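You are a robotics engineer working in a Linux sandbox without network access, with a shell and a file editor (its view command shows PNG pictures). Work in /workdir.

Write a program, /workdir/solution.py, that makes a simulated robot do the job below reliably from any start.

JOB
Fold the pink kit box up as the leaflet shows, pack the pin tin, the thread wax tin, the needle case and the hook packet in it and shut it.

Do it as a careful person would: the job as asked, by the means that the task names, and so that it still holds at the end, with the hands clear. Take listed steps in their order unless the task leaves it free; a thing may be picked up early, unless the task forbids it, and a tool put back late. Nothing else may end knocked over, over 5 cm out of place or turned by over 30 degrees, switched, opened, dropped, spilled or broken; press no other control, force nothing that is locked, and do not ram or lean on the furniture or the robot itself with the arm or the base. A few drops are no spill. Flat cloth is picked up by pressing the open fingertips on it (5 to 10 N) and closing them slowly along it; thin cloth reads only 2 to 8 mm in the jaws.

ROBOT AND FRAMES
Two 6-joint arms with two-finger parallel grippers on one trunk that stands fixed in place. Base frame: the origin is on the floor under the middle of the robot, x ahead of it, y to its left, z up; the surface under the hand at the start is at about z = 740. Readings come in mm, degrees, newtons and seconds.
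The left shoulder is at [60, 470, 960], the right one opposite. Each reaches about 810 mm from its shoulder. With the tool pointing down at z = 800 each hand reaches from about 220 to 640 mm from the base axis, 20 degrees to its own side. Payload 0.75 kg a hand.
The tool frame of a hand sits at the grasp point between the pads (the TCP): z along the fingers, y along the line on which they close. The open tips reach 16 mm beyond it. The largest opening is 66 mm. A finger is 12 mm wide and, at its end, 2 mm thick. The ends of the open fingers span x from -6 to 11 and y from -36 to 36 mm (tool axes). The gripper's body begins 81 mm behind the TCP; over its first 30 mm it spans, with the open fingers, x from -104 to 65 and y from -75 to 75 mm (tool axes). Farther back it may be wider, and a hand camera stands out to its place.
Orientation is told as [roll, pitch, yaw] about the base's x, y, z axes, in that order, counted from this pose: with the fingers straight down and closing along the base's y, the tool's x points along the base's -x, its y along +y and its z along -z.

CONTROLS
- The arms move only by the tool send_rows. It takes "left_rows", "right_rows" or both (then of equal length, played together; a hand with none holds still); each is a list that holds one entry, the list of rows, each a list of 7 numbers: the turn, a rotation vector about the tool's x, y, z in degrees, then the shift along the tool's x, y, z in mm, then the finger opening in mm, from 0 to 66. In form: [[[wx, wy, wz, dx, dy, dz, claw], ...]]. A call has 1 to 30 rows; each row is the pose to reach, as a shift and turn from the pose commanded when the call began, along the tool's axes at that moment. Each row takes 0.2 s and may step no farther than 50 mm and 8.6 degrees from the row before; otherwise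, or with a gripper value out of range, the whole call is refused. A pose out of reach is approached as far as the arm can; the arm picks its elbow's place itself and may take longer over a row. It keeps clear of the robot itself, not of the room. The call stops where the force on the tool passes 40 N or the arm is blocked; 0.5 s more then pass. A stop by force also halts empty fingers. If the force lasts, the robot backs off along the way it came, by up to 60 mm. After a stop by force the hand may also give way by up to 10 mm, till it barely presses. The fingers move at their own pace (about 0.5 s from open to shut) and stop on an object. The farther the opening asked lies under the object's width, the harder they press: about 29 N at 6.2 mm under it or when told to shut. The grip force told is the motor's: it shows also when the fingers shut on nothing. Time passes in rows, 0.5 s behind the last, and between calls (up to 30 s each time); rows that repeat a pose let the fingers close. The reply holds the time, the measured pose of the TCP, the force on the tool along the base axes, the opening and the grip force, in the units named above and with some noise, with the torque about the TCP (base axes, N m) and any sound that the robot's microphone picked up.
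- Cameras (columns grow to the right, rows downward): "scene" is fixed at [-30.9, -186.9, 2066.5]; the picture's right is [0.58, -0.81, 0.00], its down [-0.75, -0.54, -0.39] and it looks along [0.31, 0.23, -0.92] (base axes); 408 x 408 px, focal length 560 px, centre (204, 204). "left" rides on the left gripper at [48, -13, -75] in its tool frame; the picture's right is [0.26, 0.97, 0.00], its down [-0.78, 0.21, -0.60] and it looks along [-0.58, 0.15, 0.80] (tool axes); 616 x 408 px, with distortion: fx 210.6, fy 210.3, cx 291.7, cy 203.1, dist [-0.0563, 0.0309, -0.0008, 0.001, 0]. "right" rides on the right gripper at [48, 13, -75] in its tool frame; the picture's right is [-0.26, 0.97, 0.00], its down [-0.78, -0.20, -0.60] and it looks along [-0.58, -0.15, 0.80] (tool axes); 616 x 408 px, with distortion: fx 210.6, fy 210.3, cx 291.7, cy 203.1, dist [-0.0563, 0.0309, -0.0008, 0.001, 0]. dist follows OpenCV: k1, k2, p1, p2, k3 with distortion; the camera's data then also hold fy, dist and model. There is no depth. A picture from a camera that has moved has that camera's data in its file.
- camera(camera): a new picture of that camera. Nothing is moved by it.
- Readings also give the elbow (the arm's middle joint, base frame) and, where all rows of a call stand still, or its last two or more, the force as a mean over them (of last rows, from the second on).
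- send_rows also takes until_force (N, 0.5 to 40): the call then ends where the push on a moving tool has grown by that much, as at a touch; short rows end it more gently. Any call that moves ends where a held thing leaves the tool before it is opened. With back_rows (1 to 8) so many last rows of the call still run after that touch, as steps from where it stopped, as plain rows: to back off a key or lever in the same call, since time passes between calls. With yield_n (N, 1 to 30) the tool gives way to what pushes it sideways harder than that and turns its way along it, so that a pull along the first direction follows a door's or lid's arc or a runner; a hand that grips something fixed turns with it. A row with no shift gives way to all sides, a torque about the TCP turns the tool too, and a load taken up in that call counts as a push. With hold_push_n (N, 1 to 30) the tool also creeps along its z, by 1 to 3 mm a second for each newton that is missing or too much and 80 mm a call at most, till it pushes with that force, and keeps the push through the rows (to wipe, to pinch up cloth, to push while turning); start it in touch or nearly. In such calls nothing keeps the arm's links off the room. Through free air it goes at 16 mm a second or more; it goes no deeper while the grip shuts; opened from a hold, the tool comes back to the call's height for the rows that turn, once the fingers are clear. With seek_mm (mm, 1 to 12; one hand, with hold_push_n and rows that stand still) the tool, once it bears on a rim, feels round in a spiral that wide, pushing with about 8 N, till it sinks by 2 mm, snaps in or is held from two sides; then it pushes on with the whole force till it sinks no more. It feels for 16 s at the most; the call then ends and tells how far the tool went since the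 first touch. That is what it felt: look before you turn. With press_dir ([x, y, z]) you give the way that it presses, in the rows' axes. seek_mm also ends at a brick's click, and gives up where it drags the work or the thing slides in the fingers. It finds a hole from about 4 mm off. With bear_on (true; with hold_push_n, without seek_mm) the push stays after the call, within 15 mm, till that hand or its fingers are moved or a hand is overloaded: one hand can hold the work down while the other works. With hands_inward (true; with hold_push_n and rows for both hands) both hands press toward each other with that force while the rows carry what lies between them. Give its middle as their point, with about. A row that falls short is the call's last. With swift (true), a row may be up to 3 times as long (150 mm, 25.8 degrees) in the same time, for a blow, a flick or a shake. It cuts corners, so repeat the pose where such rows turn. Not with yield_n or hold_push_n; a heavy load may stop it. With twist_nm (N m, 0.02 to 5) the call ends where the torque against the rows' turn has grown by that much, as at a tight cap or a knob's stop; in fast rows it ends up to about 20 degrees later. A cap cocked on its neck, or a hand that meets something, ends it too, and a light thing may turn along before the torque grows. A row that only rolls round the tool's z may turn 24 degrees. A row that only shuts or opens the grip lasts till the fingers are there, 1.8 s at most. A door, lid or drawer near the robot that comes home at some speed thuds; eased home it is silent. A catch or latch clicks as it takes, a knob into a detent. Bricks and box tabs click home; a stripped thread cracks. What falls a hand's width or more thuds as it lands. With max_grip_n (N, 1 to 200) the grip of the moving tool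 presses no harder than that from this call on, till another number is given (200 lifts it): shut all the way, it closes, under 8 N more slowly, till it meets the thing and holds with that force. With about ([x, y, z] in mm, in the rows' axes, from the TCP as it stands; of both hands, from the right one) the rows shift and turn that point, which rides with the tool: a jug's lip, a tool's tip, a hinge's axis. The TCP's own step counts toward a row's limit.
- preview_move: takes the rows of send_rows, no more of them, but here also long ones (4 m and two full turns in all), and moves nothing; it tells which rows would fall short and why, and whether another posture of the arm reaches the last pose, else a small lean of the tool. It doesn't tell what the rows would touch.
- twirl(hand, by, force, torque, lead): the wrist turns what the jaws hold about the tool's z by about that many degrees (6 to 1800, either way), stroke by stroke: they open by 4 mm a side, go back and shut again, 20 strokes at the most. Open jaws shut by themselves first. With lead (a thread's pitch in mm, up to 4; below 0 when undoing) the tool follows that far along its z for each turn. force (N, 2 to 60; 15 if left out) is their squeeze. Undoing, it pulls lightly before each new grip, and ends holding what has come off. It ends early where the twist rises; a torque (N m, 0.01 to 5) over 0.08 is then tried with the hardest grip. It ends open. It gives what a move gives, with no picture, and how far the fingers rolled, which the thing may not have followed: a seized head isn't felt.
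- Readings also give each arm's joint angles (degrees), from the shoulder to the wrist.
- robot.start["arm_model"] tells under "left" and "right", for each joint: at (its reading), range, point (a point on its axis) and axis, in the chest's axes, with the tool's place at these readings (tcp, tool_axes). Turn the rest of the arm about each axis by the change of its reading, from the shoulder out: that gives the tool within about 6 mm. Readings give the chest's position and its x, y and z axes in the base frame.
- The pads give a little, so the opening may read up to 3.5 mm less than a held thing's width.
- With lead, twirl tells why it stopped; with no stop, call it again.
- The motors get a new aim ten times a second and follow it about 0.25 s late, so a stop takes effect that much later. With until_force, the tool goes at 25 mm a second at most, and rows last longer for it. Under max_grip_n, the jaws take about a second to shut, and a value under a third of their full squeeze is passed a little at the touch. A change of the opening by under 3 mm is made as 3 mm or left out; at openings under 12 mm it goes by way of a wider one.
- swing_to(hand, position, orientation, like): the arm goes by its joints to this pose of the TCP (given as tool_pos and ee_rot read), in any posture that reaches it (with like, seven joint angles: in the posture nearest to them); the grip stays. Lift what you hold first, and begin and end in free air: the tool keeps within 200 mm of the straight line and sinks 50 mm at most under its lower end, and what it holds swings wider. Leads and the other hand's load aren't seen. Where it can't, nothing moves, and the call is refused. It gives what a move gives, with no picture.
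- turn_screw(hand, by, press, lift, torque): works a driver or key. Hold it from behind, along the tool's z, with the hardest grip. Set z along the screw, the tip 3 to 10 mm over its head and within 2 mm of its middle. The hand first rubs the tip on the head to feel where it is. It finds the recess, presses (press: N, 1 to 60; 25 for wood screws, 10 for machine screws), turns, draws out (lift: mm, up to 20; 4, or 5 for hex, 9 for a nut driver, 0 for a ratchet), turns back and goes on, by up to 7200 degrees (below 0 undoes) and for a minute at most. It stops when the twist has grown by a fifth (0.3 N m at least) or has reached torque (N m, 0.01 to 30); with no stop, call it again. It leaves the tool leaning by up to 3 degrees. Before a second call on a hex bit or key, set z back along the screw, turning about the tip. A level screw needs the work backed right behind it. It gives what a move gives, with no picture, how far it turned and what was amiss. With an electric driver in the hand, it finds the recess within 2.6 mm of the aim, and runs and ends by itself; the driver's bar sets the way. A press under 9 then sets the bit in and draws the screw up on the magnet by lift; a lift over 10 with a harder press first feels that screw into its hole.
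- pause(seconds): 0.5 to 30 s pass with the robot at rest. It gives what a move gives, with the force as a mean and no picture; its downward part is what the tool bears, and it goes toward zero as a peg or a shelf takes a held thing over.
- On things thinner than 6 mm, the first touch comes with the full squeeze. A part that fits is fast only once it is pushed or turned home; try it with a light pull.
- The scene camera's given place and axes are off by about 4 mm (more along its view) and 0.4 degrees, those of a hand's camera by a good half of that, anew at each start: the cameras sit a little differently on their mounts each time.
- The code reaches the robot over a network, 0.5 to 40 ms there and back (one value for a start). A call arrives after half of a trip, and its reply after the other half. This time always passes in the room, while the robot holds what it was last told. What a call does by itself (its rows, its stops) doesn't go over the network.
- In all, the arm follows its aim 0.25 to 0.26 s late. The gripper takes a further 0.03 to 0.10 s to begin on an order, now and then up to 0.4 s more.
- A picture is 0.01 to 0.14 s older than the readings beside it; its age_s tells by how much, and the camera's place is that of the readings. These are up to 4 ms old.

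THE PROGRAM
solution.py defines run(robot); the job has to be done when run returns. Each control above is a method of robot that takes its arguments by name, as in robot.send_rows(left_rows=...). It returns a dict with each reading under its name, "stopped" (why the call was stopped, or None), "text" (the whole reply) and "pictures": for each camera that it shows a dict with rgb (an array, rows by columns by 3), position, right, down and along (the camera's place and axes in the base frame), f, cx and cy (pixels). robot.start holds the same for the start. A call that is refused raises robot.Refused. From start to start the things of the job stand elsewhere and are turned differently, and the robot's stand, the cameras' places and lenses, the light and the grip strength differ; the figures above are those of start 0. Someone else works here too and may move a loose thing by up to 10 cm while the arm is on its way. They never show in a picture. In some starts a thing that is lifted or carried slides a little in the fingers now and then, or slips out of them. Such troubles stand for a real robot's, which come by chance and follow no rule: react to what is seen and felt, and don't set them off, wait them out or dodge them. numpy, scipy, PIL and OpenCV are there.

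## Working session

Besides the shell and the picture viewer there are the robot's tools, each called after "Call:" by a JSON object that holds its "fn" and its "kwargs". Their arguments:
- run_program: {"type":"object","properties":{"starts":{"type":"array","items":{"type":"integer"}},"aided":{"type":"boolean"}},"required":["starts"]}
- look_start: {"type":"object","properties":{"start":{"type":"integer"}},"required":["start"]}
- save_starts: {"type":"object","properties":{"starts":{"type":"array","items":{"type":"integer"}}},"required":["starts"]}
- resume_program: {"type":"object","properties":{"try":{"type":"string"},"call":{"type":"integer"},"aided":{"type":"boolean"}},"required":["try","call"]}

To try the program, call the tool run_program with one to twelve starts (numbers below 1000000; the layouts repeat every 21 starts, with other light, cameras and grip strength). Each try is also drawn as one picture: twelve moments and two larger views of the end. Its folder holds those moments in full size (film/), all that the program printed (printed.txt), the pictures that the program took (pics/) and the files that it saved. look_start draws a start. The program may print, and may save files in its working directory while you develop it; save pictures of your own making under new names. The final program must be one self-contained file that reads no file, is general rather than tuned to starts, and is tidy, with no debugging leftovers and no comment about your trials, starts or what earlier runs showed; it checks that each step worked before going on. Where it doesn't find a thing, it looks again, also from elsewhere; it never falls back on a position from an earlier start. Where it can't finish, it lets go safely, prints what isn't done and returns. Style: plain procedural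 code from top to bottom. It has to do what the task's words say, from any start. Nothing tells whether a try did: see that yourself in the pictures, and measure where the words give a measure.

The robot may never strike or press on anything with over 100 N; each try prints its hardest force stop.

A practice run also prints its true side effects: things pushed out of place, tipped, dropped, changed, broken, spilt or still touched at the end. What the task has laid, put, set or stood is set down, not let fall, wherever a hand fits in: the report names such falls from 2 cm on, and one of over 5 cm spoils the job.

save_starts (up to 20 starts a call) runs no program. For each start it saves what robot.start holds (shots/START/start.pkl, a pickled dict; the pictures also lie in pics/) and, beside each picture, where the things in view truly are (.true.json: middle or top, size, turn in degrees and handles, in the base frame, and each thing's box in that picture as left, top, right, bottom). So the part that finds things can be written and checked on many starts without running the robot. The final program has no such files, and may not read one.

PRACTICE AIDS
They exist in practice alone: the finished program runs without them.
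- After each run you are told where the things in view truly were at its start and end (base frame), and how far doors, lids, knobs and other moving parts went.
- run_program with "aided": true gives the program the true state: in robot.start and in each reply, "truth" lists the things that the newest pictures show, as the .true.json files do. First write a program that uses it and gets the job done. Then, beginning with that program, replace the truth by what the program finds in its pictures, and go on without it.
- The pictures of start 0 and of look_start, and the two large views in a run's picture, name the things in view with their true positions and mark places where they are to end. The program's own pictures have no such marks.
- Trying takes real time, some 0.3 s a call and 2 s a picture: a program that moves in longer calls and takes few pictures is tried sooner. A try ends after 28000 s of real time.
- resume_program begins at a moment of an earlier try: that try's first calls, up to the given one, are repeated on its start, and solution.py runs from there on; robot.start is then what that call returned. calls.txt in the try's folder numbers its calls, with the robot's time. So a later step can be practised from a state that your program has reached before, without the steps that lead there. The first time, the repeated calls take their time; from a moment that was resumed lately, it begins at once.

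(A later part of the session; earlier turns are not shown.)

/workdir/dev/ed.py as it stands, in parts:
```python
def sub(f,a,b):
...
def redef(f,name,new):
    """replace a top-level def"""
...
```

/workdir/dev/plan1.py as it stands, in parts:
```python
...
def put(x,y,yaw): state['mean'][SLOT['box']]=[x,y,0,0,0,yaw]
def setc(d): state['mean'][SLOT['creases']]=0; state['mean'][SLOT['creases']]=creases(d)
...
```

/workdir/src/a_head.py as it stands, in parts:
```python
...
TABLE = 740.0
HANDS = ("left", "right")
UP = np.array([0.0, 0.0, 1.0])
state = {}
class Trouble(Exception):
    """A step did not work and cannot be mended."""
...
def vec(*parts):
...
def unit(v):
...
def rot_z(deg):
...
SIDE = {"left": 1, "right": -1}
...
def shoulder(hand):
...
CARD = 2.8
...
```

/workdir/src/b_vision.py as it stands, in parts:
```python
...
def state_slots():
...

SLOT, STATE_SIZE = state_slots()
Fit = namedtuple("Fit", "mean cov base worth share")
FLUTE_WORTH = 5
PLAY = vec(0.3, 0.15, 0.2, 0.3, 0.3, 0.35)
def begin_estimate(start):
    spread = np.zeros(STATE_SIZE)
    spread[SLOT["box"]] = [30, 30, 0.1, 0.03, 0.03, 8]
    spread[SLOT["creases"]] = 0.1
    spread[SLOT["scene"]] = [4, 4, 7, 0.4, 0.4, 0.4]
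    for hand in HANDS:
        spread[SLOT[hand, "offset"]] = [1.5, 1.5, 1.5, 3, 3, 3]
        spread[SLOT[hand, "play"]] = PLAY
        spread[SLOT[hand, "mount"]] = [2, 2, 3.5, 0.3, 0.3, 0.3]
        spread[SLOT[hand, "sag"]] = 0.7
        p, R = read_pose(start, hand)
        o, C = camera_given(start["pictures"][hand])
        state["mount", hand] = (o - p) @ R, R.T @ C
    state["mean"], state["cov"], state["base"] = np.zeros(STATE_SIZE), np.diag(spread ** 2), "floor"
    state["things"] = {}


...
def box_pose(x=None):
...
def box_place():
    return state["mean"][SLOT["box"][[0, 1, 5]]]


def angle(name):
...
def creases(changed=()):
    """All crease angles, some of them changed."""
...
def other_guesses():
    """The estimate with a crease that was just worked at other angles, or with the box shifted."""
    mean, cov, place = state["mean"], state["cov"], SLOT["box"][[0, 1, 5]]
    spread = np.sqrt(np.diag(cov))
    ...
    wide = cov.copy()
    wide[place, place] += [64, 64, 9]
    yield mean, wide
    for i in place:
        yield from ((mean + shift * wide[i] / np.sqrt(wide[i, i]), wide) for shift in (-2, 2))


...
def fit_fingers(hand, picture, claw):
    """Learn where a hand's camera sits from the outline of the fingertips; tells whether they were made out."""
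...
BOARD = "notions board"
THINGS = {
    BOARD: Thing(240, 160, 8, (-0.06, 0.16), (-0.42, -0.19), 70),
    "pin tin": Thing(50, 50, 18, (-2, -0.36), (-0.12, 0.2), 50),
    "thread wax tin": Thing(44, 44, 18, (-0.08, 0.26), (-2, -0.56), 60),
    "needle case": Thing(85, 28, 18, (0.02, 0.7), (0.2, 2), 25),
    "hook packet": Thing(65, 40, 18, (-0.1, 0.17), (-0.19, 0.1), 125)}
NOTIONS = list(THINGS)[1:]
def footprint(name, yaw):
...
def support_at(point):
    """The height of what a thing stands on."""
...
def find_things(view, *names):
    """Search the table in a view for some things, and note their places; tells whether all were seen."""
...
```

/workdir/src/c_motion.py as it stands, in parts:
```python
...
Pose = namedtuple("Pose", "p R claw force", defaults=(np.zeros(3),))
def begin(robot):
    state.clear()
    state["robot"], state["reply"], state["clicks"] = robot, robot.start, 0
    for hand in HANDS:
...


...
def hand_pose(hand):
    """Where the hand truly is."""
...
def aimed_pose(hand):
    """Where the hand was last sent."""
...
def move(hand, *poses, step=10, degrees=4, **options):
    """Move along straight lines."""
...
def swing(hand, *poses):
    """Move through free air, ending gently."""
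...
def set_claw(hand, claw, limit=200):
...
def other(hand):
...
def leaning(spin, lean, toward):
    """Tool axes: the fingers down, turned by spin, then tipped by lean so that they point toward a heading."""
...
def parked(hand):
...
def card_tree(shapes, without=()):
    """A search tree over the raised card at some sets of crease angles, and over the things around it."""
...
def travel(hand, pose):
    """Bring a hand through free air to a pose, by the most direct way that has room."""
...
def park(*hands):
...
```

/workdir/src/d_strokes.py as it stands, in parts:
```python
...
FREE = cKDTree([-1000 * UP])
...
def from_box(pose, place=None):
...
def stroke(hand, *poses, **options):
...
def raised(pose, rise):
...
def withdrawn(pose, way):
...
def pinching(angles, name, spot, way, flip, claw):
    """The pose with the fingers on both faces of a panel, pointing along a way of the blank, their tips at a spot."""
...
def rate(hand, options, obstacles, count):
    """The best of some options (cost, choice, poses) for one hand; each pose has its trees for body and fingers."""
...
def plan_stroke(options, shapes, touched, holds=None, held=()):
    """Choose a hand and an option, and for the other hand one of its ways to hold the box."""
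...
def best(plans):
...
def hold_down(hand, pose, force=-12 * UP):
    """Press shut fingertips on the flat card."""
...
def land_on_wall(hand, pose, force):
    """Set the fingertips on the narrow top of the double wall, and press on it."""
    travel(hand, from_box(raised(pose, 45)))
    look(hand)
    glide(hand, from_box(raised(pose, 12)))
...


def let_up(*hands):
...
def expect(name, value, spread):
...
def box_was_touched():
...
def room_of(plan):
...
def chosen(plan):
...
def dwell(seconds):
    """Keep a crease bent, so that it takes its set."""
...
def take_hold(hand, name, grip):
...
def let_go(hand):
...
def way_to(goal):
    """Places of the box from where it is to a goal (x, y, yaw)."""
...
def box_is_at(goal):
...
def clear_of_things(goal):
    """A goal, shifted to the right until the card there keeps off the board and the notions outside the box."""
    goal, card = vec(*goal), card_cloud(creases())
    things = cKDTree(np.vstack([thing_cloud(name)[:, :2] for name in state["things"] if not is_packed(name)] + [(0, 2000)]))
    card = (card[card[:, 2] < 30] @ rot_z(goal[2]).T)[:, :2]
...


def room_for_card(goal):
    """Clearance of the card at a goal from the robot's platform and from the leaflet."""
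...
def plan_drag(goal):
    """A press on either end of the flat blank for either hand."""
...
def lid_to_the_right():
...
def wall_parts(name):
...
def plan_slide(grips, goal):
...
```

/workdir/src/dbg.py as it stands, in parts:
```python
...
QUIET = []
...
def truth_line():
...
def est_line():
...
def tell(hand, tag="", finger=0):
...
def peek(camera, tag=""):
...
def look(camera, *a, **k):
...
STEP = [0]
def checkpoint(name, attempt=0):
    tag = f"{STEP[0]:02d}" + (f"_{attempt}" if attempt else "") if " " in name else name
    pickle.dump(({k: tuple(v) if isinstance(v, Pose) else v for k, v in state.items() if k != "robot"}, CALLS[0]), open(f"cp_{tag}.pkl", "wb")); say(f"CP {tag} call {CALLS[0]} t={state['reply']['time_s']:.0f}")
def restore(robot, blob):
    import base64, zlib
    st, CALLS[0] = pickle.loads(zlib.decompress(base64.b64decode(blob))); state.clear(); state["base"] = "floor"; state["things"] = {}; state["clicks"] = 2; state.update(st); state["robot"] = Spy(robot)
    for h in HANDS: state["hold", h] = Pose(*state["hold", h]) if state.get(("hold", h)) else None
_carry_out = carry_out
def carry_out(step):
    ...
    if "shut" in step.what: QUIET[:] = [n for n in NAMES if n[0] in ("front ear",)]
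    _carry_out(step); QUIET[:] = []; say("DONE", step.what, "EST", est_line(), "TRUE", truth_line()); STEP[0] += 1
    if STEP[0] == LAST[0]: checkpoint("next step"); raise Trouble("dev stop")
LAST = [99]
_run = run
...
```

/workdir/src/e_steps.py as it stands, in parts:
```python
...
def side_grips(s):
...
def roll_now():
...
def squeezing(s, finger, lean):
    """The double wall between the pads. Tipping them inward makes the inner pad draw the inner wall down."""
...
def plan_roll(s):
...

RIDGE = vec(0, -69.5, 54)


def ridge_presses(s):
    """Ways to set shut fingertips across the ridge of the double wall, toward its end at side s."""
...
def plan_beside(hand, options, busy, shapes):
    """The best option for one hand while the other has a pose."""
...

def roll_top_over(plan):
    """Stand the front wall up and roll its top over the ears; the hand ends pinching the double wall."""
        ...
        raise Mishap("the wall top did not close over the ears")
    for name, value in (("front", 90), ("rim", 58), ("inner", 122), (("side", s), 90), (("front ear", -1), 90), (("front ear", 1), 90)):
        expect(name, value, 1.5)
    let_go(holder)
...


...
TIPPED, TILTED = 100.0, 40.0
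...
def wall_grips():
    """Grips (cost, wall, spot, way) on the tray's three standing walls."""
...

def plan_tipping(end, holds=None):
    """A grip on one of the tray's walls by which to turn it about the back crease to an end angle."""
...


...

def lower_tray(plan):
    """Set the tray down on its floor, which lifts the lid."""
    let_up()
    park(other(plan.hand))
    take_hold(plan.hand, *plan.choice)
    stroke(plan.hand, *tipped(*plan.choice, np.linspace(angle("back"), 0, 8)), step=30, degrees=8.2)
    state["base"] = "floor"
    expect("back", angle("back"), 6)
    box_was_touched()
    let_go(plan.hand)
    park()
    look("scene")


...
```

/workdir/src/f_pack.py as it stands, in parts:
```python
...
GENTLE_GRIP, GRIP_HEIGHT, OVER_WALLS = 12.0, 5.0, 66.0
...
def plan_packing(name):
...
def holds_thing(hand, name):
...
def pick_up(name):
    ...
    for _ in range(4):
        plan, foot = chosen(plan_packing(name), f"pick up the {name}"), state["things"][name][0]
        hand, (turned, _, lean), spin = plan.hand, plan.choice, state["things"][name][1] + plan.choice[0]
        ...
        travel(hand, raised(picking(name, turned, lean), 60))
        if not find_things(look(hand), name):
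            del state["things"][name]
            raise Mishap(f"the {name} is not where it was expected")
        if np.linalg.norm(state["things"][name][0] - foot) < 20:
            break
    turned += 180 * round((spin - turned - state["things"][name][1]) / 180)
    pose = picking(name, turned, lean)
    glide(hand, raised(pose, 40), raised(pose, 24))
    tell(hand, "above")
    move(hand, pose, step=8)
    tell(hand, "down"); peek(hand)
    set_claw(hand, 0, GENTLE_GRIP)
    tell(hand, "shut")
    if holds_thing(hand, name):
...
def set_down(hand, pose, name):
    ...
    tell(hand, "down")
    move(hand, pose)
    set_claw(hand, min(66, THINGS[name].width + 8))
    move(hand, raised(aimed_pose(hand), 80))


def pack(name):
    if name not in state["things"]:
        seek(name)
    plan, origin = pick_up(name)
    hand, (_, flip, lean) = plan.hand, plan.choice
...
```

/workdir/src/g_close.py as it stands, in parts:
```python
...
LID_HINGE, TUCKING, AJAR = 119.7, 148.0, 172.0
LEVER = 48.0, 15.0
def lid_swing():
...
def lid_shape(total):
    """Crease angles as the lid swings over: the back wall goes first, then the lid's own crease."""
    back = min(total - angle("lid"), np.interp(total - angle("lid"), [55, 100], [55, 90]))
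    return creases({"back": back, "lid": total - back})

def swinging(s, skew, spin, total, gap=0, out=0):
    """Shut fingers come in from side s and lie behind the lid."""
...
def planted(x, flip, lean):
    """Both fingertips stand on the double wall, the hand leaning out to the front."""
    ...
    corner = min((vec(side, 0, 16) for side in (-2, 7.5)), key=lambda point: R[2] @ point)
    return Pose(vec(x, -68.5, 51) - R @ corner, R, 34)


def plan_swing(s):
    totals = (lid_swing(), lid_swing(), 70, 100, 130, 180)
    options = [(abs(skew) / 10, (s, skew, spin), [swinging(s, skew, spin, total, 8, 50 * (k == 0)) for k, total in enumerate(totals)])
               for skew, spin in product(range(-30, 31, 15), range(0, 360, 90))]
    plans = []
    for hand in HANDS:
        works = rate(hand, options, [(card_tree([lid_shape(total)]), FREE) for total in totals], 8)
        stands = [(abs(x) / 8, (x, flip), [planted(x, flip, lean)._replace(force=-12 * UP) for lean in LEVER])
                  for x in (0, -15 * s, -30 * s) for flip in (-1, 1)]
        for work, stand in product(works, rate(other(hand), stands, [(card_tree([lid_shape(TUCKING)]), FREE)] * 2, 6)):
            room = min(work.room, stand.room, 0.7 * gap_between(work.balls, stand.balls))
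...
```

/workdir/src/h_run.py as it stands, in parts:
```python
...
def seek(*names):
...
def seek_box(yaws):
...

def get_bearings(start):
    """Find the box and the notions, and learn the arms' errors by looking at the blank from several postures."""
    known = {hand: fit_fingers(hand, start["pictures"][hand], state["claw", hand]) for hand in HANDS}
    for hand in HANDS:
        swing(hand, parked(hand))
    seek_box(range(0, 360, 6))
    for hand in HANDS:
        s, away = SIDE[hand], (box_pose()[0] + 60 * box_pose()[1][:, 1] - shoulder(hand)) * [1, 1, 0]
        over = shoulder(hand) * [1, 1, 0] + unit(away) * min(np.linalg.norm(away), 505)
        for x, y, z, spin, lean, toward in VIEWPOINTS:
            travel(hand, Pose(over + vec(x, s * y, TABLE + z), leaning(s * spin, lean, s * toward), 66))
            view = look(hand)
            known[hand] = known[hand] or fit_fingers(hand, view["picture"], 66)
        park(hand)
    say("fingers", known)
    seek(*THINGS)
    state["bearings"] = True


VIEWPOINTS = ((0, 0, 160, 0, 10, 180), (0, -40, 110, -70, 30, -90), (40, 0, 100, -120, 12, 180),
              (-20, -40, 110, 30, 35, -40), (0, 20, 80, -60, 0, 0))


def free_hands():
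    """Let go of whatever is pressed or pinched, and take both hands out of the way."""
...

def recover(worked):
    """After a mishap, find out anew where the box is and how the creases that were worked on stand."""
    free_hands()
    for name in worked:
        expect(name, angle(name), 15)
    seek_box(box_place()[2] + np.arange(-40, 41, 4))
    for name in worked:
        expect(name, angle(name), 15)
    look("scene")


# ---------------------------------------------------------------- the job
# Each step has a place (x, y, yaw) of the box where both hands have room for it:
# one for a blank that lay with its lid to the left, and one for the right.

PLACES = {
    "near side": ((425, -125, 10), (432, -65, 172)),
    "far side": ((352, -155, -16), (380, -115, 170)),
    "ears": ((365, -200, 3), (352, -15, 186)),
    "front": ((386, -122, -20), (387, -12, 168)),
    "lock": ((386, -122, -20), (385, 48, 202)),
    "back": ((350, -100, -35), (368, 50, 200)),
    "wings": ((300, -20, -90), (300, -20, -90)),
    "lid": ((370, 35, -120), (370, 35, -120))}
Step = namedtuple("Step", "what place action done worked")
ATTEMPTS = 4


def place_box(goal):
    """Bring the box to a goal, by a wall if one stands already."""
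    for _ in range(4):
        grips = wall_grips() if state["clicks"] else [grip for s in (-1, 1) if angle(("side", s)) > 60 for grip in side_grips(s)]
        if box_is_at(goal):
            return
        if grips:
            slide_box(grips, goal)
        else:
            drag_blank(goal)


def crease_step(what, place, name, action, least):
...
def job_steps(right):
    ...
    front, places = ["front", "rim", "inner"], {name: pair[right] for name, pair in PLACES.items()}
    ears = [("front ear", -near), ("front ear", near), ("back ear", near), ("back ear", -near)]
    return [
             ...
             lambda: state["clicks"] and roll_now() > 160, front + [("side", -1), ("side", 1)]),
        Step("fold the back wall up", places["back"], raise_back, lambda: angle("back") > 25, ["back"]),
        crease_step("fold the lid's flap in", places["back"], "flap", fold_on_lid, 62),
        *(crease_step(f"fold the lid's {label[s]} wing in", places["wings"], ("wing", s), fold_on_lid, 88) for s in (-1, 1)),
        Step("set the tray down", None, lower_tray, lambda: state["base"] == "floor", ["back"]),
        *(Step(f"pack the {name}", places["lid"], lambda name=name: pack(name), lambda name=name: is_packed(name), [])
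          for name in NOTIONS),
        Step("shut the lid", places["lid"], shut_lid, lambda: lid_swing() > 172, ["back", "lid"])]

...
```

```bash
cd /workdir; cat > /tmp/e.py <<'E'
exec(open('/workdir/dev/ed.py').read())
redef('e','plan_tipping','''
def tray_tilt():
    return angle("back") * (state["base"] == "back")


def plan_tipping(end, holds=None):
    """A grip on one of the tray's walls by which to tip it about the back crease to an end angle."""
    shapes, options = [creases({"back": bend}) for bend in np.linspace(tray_tilt(), end, 4)], {}
    base, state["base"] = state["base"], "back"
    for (cost, name, spot, way), flip in product(wall_grips(), (-1, 1)):
        options.setdefault(name, []).append(
            (cost, (name, (spot, way, flip)), [pinching(shape, name, spot, way, flip, 20) for shape in shapes]))
    plan = best(plan_stroke(options[name], shapes, wall_parts(name), holds) for name in options)
    state["base"] = base
    return plan
''')
redef('e','tipped','''
def tip_tray(plan, start, end, push=0):
    name, grip = plan.choice
    poses = [pinching(creases({"back": bend}), name, *grip, 0) for bend in np.linspace(start, end, 2 + int(abs(end - start) / 7.5))]
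    stroke(plan.hand, *(pose._replace(force=-UP * min(push, 2 * k)) for k, pose in enumerate(poses)), step=30, degrees=8.2)
''')
redef('e','raise_back','''
def take_tray(plan):
    let_up()
    park(other(plan.hand))
    take_hold(plan.hand, *plan.choice)
    box_was_touched()


def raise_back(plan):
    """Hold the lid down and tip the tray over onto it; the lid's weight then keeps the tray tilted."""
    take_tray(plan)
    start, state["base"] = tray_tilt(), "back"
    tip_tray(plan, start, angle("back"))
    hold_down(other(plan.hand), plan.hold)
    tip_tray(plan, angle("back"), TIPPED, 4)
    tell(plan.hand, "tipped")
    dwell(4)
    expect("back", TILTED, 8)
    tip_tray(plan, TIPPED, TILTED)
    box_was_touched()
    let_go(plan.hand)
    let_up()
    park()
    look("scene")
''')
redef('e','lower_tray','''
def lower_tray(plan):
    """Set the tray down on its floor, which lifts the lid."""
    take_tray(plan)
    tip_tray(plan, angle("back"), 0)
    state["base"] = "floor"
    expect("back", angle("back"), 6)
    box_was_touched()
    let_go(plan.hand)
    park()
    look("scene")
''')
sub('e','''def roll_top_over(plan):''','''def plan_lock():
    s = -1 if lid_to_the_right() else 1
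    plan = plan_roll(s)
    if plan is not None:
        press = plan_beside(other(plan.hand), ridge_presses(-s), from_box(squeezing(*plan.choice, 0)), [creases(ROLLED)])
        return plan._replace(room=min(plan.room, room_of(press)))


def roll_top_over(plan):''')
sub('e','''    for name, value in (("front", 90), ("rim", 58), ("inner", 122), (("side", s), 90), (("front ear", -1), 90), (("front ear", 1), 90)):
''','''    for name, value in ROLLED.items():
''')
sub('e','''RIDGE = vec(0, -69.5, 54)
''','''RIDGE = vec(0, -69.5, 54)
ROLLED = {"front": 90, "rim": 58, "inner": 122, **{(name, s): 90 for name in ("side", "front ear") for s in (-1, 1)}}
''')
sub('d_','''    travel(hand, from_box(raised(pose, 45)))
''','''    travel(hand, from_box(withdrawn(raised(pose, 12), 40)))
''')
# ---- packing
sub('f','''chosen(plan_packing(name), f"pick up the {name}")''','chosen(plan_packing(name))')
sub('f','''def pack(name):
    if name not in state["things"]:
        seek(name)
''','''def pack(name):
''')
sub('f','''    find_things(look(hand), name)


def is_packed(name):
    """Whether a notion lies in the box, out of the way of the wings and the flap."""
    if name not in state["things"]:
        return False
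    (foot, yaw), (b, B) = state["things"][name], box_pose()
    corners = (footprint(name, yaw) + (foot - b)[:2]) @ B[:2, :2]
    say("packed?", name, corners.min(0), corners.max(0))
    return (abs(corners - [0, 3]) < [87, 62]).all()''','''    find_things(look(hand), name)


def is_packed(name):
    """Whether a notion lies in the box, out of the way of the wings and the flap; from then on it goes with the box."""
    if name in state["things"] and name not in state["fallen"]:
        (foot, yaw), (b, B) = state["things"][name], box_pose()
        corners = (footprint(name, yaw) + (foot - b)[:2]) @ B[:2, :2]
        say("packed?", name, corners.min(0), corners.max(0))
        if (abs(corners - [0, 3]) < [87, 62]).all():
            del state["things"][name]
            state["packed"].add(name)
    return name in state["packed"]''')
sub('f','''        del state["things"][name]
        move(hand, raised(aimed_pose(hand), OVER_WALLS))''','''        del state["things"][name]
        state["fallen"].add(name)
        move(hand, raised(aimed_pose(hand), OVER_WALLS))''')
sub('f','''    move(hand, pose)
    set_claw(''','''    move(hand, pose)
    if holds_thing(hand, name):
        state["fallen"].discard(name)
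    set_claw(''')
sub('b','''    state["things"] = {}
''','''    state["things"], state["packed"], state["fallen"] = {}, set(), set()
''')
sub('d_',''' for name in state["things"] if not is_packed(name)] + [(0, 2000)]))''',''' for name in state["things"] if support_at(state["things"][name][0]) != TABLE + CARD] + [(0, 2000)]))''')
# ---- lid
sub('g','''    return Pose(vec(x, -68.5, 51) - R @ corner, R, 34)''','''    return Pose(vec(x, -67 + state["inset"], 51) - R @ corner, R, 34)''')
sub('g','''    back = min(total - angle("lid"), np.interp(total - angle("lid"), [55, 100], [55, 90]))
''','''    back = max(angle("back"), min(total - angle("lid"), np.interp(total - angle("lid"), [55, 100], [55, 90])))
''')
sub('g','''    totals = (lid_swing(), lid_swing(), 70, 100, 130, 180)
''','''    totals = np.maximum(lid_swing(), (0, 0, 70, 100, 130, 180))
''')
redef('g','shut_lid','''
def expect_lid(back, lid, flap):
    for name, value, spread in (("back", back, 4), ("lid", lid, 8), ("flap", flap, 8)):
        expect(name, value, spread)
    box_was_touched()


def shut_lid(plan):
    """One hand swings the lid over. The other holds the box down, and its sloping fingers steer the flap in."""
    hand, holder, start = plan.hand, other(plan.hand), lid_swing()

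    def sweep(first, last, **changes):
        stroke(hand, *(swinging(*plan.choice, total)._replace(**changes)
                       for total in np.linspace(first, last, 2 + int((last - first) / 5))), step=8)
        tell(hand, f"to {last}")
        return hand_pose(hand).p[2] < aimed_pose(hand).p[2] + 6

    park(hand)
    land_on_wall(holder, planted(*plan.hold, LEVER[0]), -12 * UP)
    travel(hand, from_box(swinging(*plan.choice, start, 8, 50)))
    stroke(hand, swinging(*plan.choice, start, 8))
    sweep(start, max(start, TUCKING)); peek(holder)
    stroke(holder, planted(*plan.hold, LEVER[1])._replace(force=-12 * UP), degrees=3); peek(holder)
    tucked = sweep(TUCKING, AJAR, force=-4 * UP); peek(holder)
    away = planted(*plan.hold, 35)
    stroke(holder, away._replace(force=-3 * UP), withdrawn(away, 50))
    if tucked and sweep(AJAR, 180, force=-5 * UP):
        dwell(5)
        stroke(hand, swinging(*plan.choice, 180, 25), step=4)
        expect_lid(88, 92, 87)
    else:
        stroke(hand, *(swinging(*plan.choice, total, 8) for total in (160, 150, 140)), swinging(*plan.choice, 140, 8, 50))
        expect_lid(82, 60, 70)
        state["inset"] += 2.5
    park()
    look("scene")
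''')
sub('g','def plan_swing(s):\n','def plan_swing():\n')
sub('g','''               for skew, spin in product(range(-30, 31, 15), range(0, 360, 90))]
    plans = []
    for hand in HANDS:
        works = rate(hand, options, [(card_tree([lid_shape(total)]), FREE) for total in totals], 8)
        stands = [(abs(x) / 8, (x, flip), [planted(x, flip, lean)._replace(force=-12 * UP) for lean in LEVER])
                  for x in (0, -15 * s, -30 * s) for flip in (-1, 1)]
''','''               for s, skew, spin in product((-1, 1), range(-30, 31, 15), range(0, 360, 90))]
    stands = [(abs(x) / 8, (x, flip), [planted(x, flip, lean)._replace(force=-12 * UP) for lean in LEVER])
              for x in range(-30, 31, 15) for flip in (-1, 1)]
    plans = []
    for hand in HANDS:
        works = rate(hand, options, [(card_tree([lid_shape(total)]), FREE) for total in totals], 8)
''')
sub('g','FREE)] * 2, 6)):','FREE)] * 2, 10)):')
sub('c','''state["robot"], state["reply"], state["clicks"] = robot, robot.start, 0''','''state["robot"], state["reply"], state["clicks"], state["inset"] = robot, robot.start, 0, 0''')
# ---- run
s=open('/workdir/src/h_run.py').read()
s=s[:s.index('def recover(')]+'''def recover(worked):
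    """After a mishap, find out anew where the box and the notions are, and how the creases that were worked stand."""
    free_hands()
    for name in worked:
        expect(name, angle(name), 15)
    seek_box(box_place()[2] + np.arange(-40, 41, 4))
    missing = [name for name in NOTIONS if name not in {*state["things"], *state["packed"]}]
    if missing:
        seek(*missing)


# ---------------------------------------------------------------- the job
# Each step has a usual place (x, y, yaw) of the box where both hands have room for it:
# one for a blank that lay with its lid to the left, and one for the right.

PLACES = {
    "near side": ((425, -125, 10), (432, -65, 172)),
    "far side": ((352, -155, -16), (380, -115, 170)),
    "ears": ((365, -200, 3), (352, -15, 186)),
    "front": ((386, -122, -20), (387, -12, 168)),
    "lock": ((386, -122, -20), (385, 48, 202)),
    "back": ((350, -100, -35), (368, 50, 200)),
    "flap": ((350, -100, -35), (368, 50, 200)),
    "wings": ((300, -20, -90), (300, -20, -90)),
    "lid": ((370, 35, -120), (370, 35, -120))}
Step = namedtuple("Step", "what place plan action done worked after", defaults=[(), ()])
ATTEMPTS = 5


def move_box(goal):
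    """Bring the box as far toward a goal as there is room; by a wall if one stands already."""
    grips = wall_grips() if state["clicks"] else [grip for s in (-1, 1) if angle(("side", s)) > 60 for grip in side_grips(s)]
    way = way_to(goal)
    let_up()
    for share in (1, 0.5, 0.3):
        near = way[round(share * (len(way) - 1))]
        plan = plan_slide(grips, near) if grips else plan_drag(near)
        if room_of(plan) > 3:
            break
    (slide_box if grips else drag_blank)(chosen(plan), near)


def roomy_place(step):
    """A step's usual place, or else one near it where the hands have more room; that room comes first."""
    here = box_place()

    def rated(goal):
        state["mean"][PLACE] = goal = clear_of_things(goal)
        room = min(room_of(step.plan()), 3 * room_for_card(goal))
        state["mean"][PLACE] = here
        return room, goal

    found = rated(step.place or here)
    for reach in (1, 2, 1, 3):
        if found[0] < 8:
            shifts = reach * np.vstack([np.eye(3), -np.eye(3)]) * [15, 18, 7]
            found = max([found] + [rated(found[1] + shift) for shift in shifts], key=lambda entry: entry[0])
            say("search", found)
    return found


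def make_room(step):
    """Move the box to where the hands have room for a step, and plan that."""
    room, goal = roomy_place(step)
    for _ in range(5):
        plan = step.plan() if box_is_at(goal) else None
        if room_of(plan) > min(5, room - 3):
            return chosen(plan)
        move_box(goal)
    return chosen(step.plan())


def job_steps(right):
    near, label = 1 if right else -1, {-1: "left", 1: "right"}
    front, places = ["front", "rim", "inner"], {name: pair[right] for name, pair in PLACES.items()}

    def fold(what, place, name, plan, action, least, *after):
        return Step(what, places[place], lambda: plan(name), lambda found: action(name, found), lambda: angle(name) > least,
                    [name], after)

    def stow(name):
        return Step(f"pack the {name}", places["lid"], lambda: plan_packing(name), lambda _: pack(name),
                    lambda: is_packed(name))

    top = Step("bend the wall top over", places["front"], plan_top_bend, bend_top,
               lambda: roll_now() > 45 and angle("front") + roll_now() > 84, front)
    back = Step("fold the back wall up", places["back"], plan_back, raise_back, lambda: tray_tilt() > 27, ["back"])
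    return [
        fold(f"fold the {label[near]} side up", "near side", ("side", near), plan_side, fold_side, 70),
        fold(f"fold the {label[-near]} side up", "far side", ("side", -near), plan_side, fold_side, 70),
        *(fold(f"fold the {label[s]} {ear} in", "ears", (ear, s), plan_ear, fold_ear, 72)
          for ear, s in (("front ear", -near), ("front ear", near), ("back ear", near), ("back ear", -near))),
        Step("raise the front wall", places["front"], plan_front_lift, lift_front, lambda: angle("front") > 25, front),
        top,
        Step("click the inner wall down", places["lock"], plan_lock, lock_front,
             lambda: state["clicks"] and roll_now() > 160, front + [("side", -1), ("side", 1)], [top]),
        back,
        fold("fold the lid's flap in", "flap", "flap", plan_lid_fold, fold_on_lid, 62, back),
        *(fold(f"fold the lid's {label[s]} wing in", "wings", ("wing", s), plan_lid_fold, fold_on_lid, 88, back) for s in (-1, 1)),
        Step("set the tray down", None, lambda: plan_tipping(0), lower_tray, lambda: state["base"] == "floor", ["back"]),
        *map(stow, NOTIONS),
        Step("shut the lid", places["lid"], plan_swing, shut_lid, lambda: lid_swing() > 172, ["back", "lid", "flap"])]


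def carry_out(step):
    """Try a step until it is seen to be done; a step that it builds on is mended first."""
    reason = "it does not hold"
    for attempt in range(ATTEMPTS):
        say("=====", step.what, attempt); checkpoint(step.what, attempt)
        try:
            if attempt:
                recover(step.worked)
            if not step.done():
                for earlier in step.after:
                    if not earlier.done():
                        carry_out(earlier)
                step.action(make_room(step))
            if step.done():
                return
        except Mishap as mishap:
            reason = mishap
            say("MISHAP", mishap); peek("scene")
    raise Trouble(reason)


def run(robot):
    begin(robot)
    left_to_do = ["the whole job"]
    try:
        get_bearings(robot.start)
        steps = job_steps(lid_to_the_right())
        for k, step in enumerate(steps):
            left_to_do = [later.what for later in steps[k:]]
            carry_out(step)
        print("The box is folded, packed and shut.")
    except (Trouble, Mishap, robot.Refused) as trouble:
        print(f"Stopped: {trouble}. Not done: {'; '.join(left_to_do)}.")
    try:
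        free_hands()
    except (Mishap, robot.Refused) as trouble:
        print(f"The hands could not be cleared: {trouble}.")
'''
open('/workdir/src/h_run.py','w').write(s)
redef('h','get_bearings','''
def get_bearings(start):
    """Find the box and the notions, and learn the arms' errors by looking at the blank from several postures."""
    known = {hand: fit_fingers(hand, start["pictures"][hand], state["claw", hand]) for hand in HANDS}
    for hand in HANDS:
        swing(hand, parked(hand))
    seek_box(range(0, 360, 6))
    for hand in HANDS:
        for x, y, z, spin, lean, toward in VIEWPOINTS:
            s, away = SIDE[hand], (box_pose()[0] + 60 * box_pose()[1][:, 1] - shoulder(hand)) * [1, 1, 0]
            over = shoulder(hand) * [1, 1, 0] + unit(away) * min(np.linalg.norm(away), 505)
            try:
                travel(hand, Pose(over + vec(x, s * y, TABLE + z), leaning(s * spin, lean, s * toward), 66))
                view = look(hand)
                known[hand] = known[hand] or fit_fingers(hand, view["picture"], 66)
            except Mishap as mishap:
                say("MISHAP", mishap)
                seek_box(range(0, 360, 6))
        park(hand)
    say("fingers", known)
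    seek(*THINGS)
''')
import re
for f in ('b_vision','h_run'):
    s=open(f'/workdir/src/{f}.py').read().replace('SLOT["box"][[0, 1, 5]]','PLACE')
    s=s.replace('SLOT, STATE_SIZE = state_slots()\n','SLOT, STATE_SIZE = state_slots()\nPLACE = SLOT["box"][[0, 1, 5]]\n')
    s=s.replace('''mean, cov, place = state["mean"], state["cov"], PLACE''','''mean, cov = state["mean"], state["cov"]''').replace('wide[place, place]','wide[PLACE, PLACE]').replace('for i in place:','for i in PLACE:')
    open(f'/workdir/src/{f}.py','w').write(s)
sub('dbg','''    _carry_out(step); QUIET[:] = []; say("DONE", step.what, "EST", est_line(), "TRUE", truth_line()); STEP[0] += 1
''','''    DEPTH[0] += 1
    try: _carry_out(step)
    finally: DEPTH[0] -= 1
    if DEPTH[0]: return
    QUIET[:] = []; say("DONE", step.what, "EST", est_line(), "TRUE", truth_line()); STEP[0] += 1
''')
sub('dbg','LAST = [99]','LAST = [99]; DEPTH = [0]')
sub('dbg','''f"_{attempt}" if attempt else "")''','''f"_{attempt}" if attempt else "") + "x" * (DEPTH[0] > 1)''')
sub('dbg','''state["clicks"] = 2; state.update(st)''','''state["clicks"] = 2; state.update({"packed": set(), "fallen": set(), "inset": 0, ("strained", "left"): True, ("strained", "right"): True}); state.update(st)''')
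E
python3 /tmp/e.py; grep -n "PLACE\b" src/b_vision.py; cat > dev/search.py <<'E'
exec(open('/workdir/dev/plan1.py').read())
def say(*a): pass
TRUTH={}
def board(y=283,yaw=12):
    state["things"]={BOARD:(vec(455,y,740),yaw)}
    for n,(d,a) in {"pin tin":((68,40),0),"thread wax tin":((70,-40),0),"needle case":((-5,0),90),"hook packet":((-78,0),90)}.items():
        state["things"][n]=(vec(455,y,748)+rot_z(yaw)@vec(*d,0),yaw+a)
board()
def shape_before(right,k,lifted=(43,5,22)):
    n=1 if right else -1; d={}
    seq=[{("side",n):82},{("side",-n):82},{("front ear",-n):82},{("front ear",n):82},{("back ear",n):82},{("back ear",-n):82},
      dict(zip(("front","rim","inner"),lifted)),{"front":37,"rim":8,"inner":52},{**ROLLED,"rim":85,"inner":95},{"back":38},{"flap":70},{("wing",-1):96},{("wing",1):96}]
    for e in seq[:k]: d.update(e)
    setc(d); state["base"]="back" if 10<=k<=13 else "floor"; state["clicks"]=2*(k>8)
OPT={}
def ev(a):
    right,k,pl=a; put(*pl); shape_before(right,k,**OPT); pl=vec(*pl)
    gap=clear_of_things(pl)[1]-pl[1]; rc=room_for_card(pl)
    if rc<2: return -9,gap,'x'
    p=job_steps(right)[k].plan()
    return (-9,gap,'-') if p is None else (max(-9,round(p.room if not OPT.get('w') else p.worth)),gap,p.hand[0])
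def grid(right,ks,xs,ys,yaws):
    from multiprocessing import Pool
    L=[(right,k,p) for p in product(xs,ys,yaws) for k in ks]
    with Pool(2) as P: R=dict(zip([l[1:] for l in L],P.map(ev,L,1)))
    print("right" if right else "left",ks,"cols: yaw",yaws,"x",list(xs))
    cell=lambda p:"%3d%s%s"%(min(R[k,p][0] for k in ks),R[ks[0],p][2],"*" if R[ks[0],p][1]<0 else " ")
    for y in ys: print("%5d"%y,"|".join("".join(cell((x,y,a)) for x in xs) for a in yaws),flush=True)
def usual():
    from multiprocessing import Pool
    L=[(r,k,job_steps(r)[k].place or job_steps(r)[k-1].place) for r in (False,True) for k in range(19)]
    with Pool(2) as P: R=P.map(ev,L,1)
    for r in (0,1): print(" ".join(f"{k}:{R[19*r+k][0]}{R[19*r+k][2]}{'*'*(R[19*r+k][1]<0)}" for k in range(19)))
np.set_printoptions(legacy="1.25")
E
cat > /tmp/t.py <<'E'
exec(open('/workdir/dev/search.py').read())
usual()
E
export OMP_NUM_THREADS=1; time python3 /tmp/t.py
```

```text
82:PLACE = SLOT["box"][[0, 1, 5]]
138:    return state["mean"][PLACE]
242:    wide[PLACE, PLACE] += [64, 64, 9]
244:    for i in PLACE:
336:    reset(PLACE, place, [spread, spread, spread / 2])
348:        box_is_near(max(places, key=lambda fit: fit.worth).mean[PLACE], 8)Traceback (most recent call last):
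  File "/tmp/t.py", line 2, in <module>
    usual()
    ~~~~~^^
  File "<string>", line 33, in usual
  File "<string>", line 33, in <genexpr>
TypeError: can't multiply sequence by non-int of type 'numpy.bool'

real	0m16.221s
user	0m31.098s
sys	0m0.163s
```

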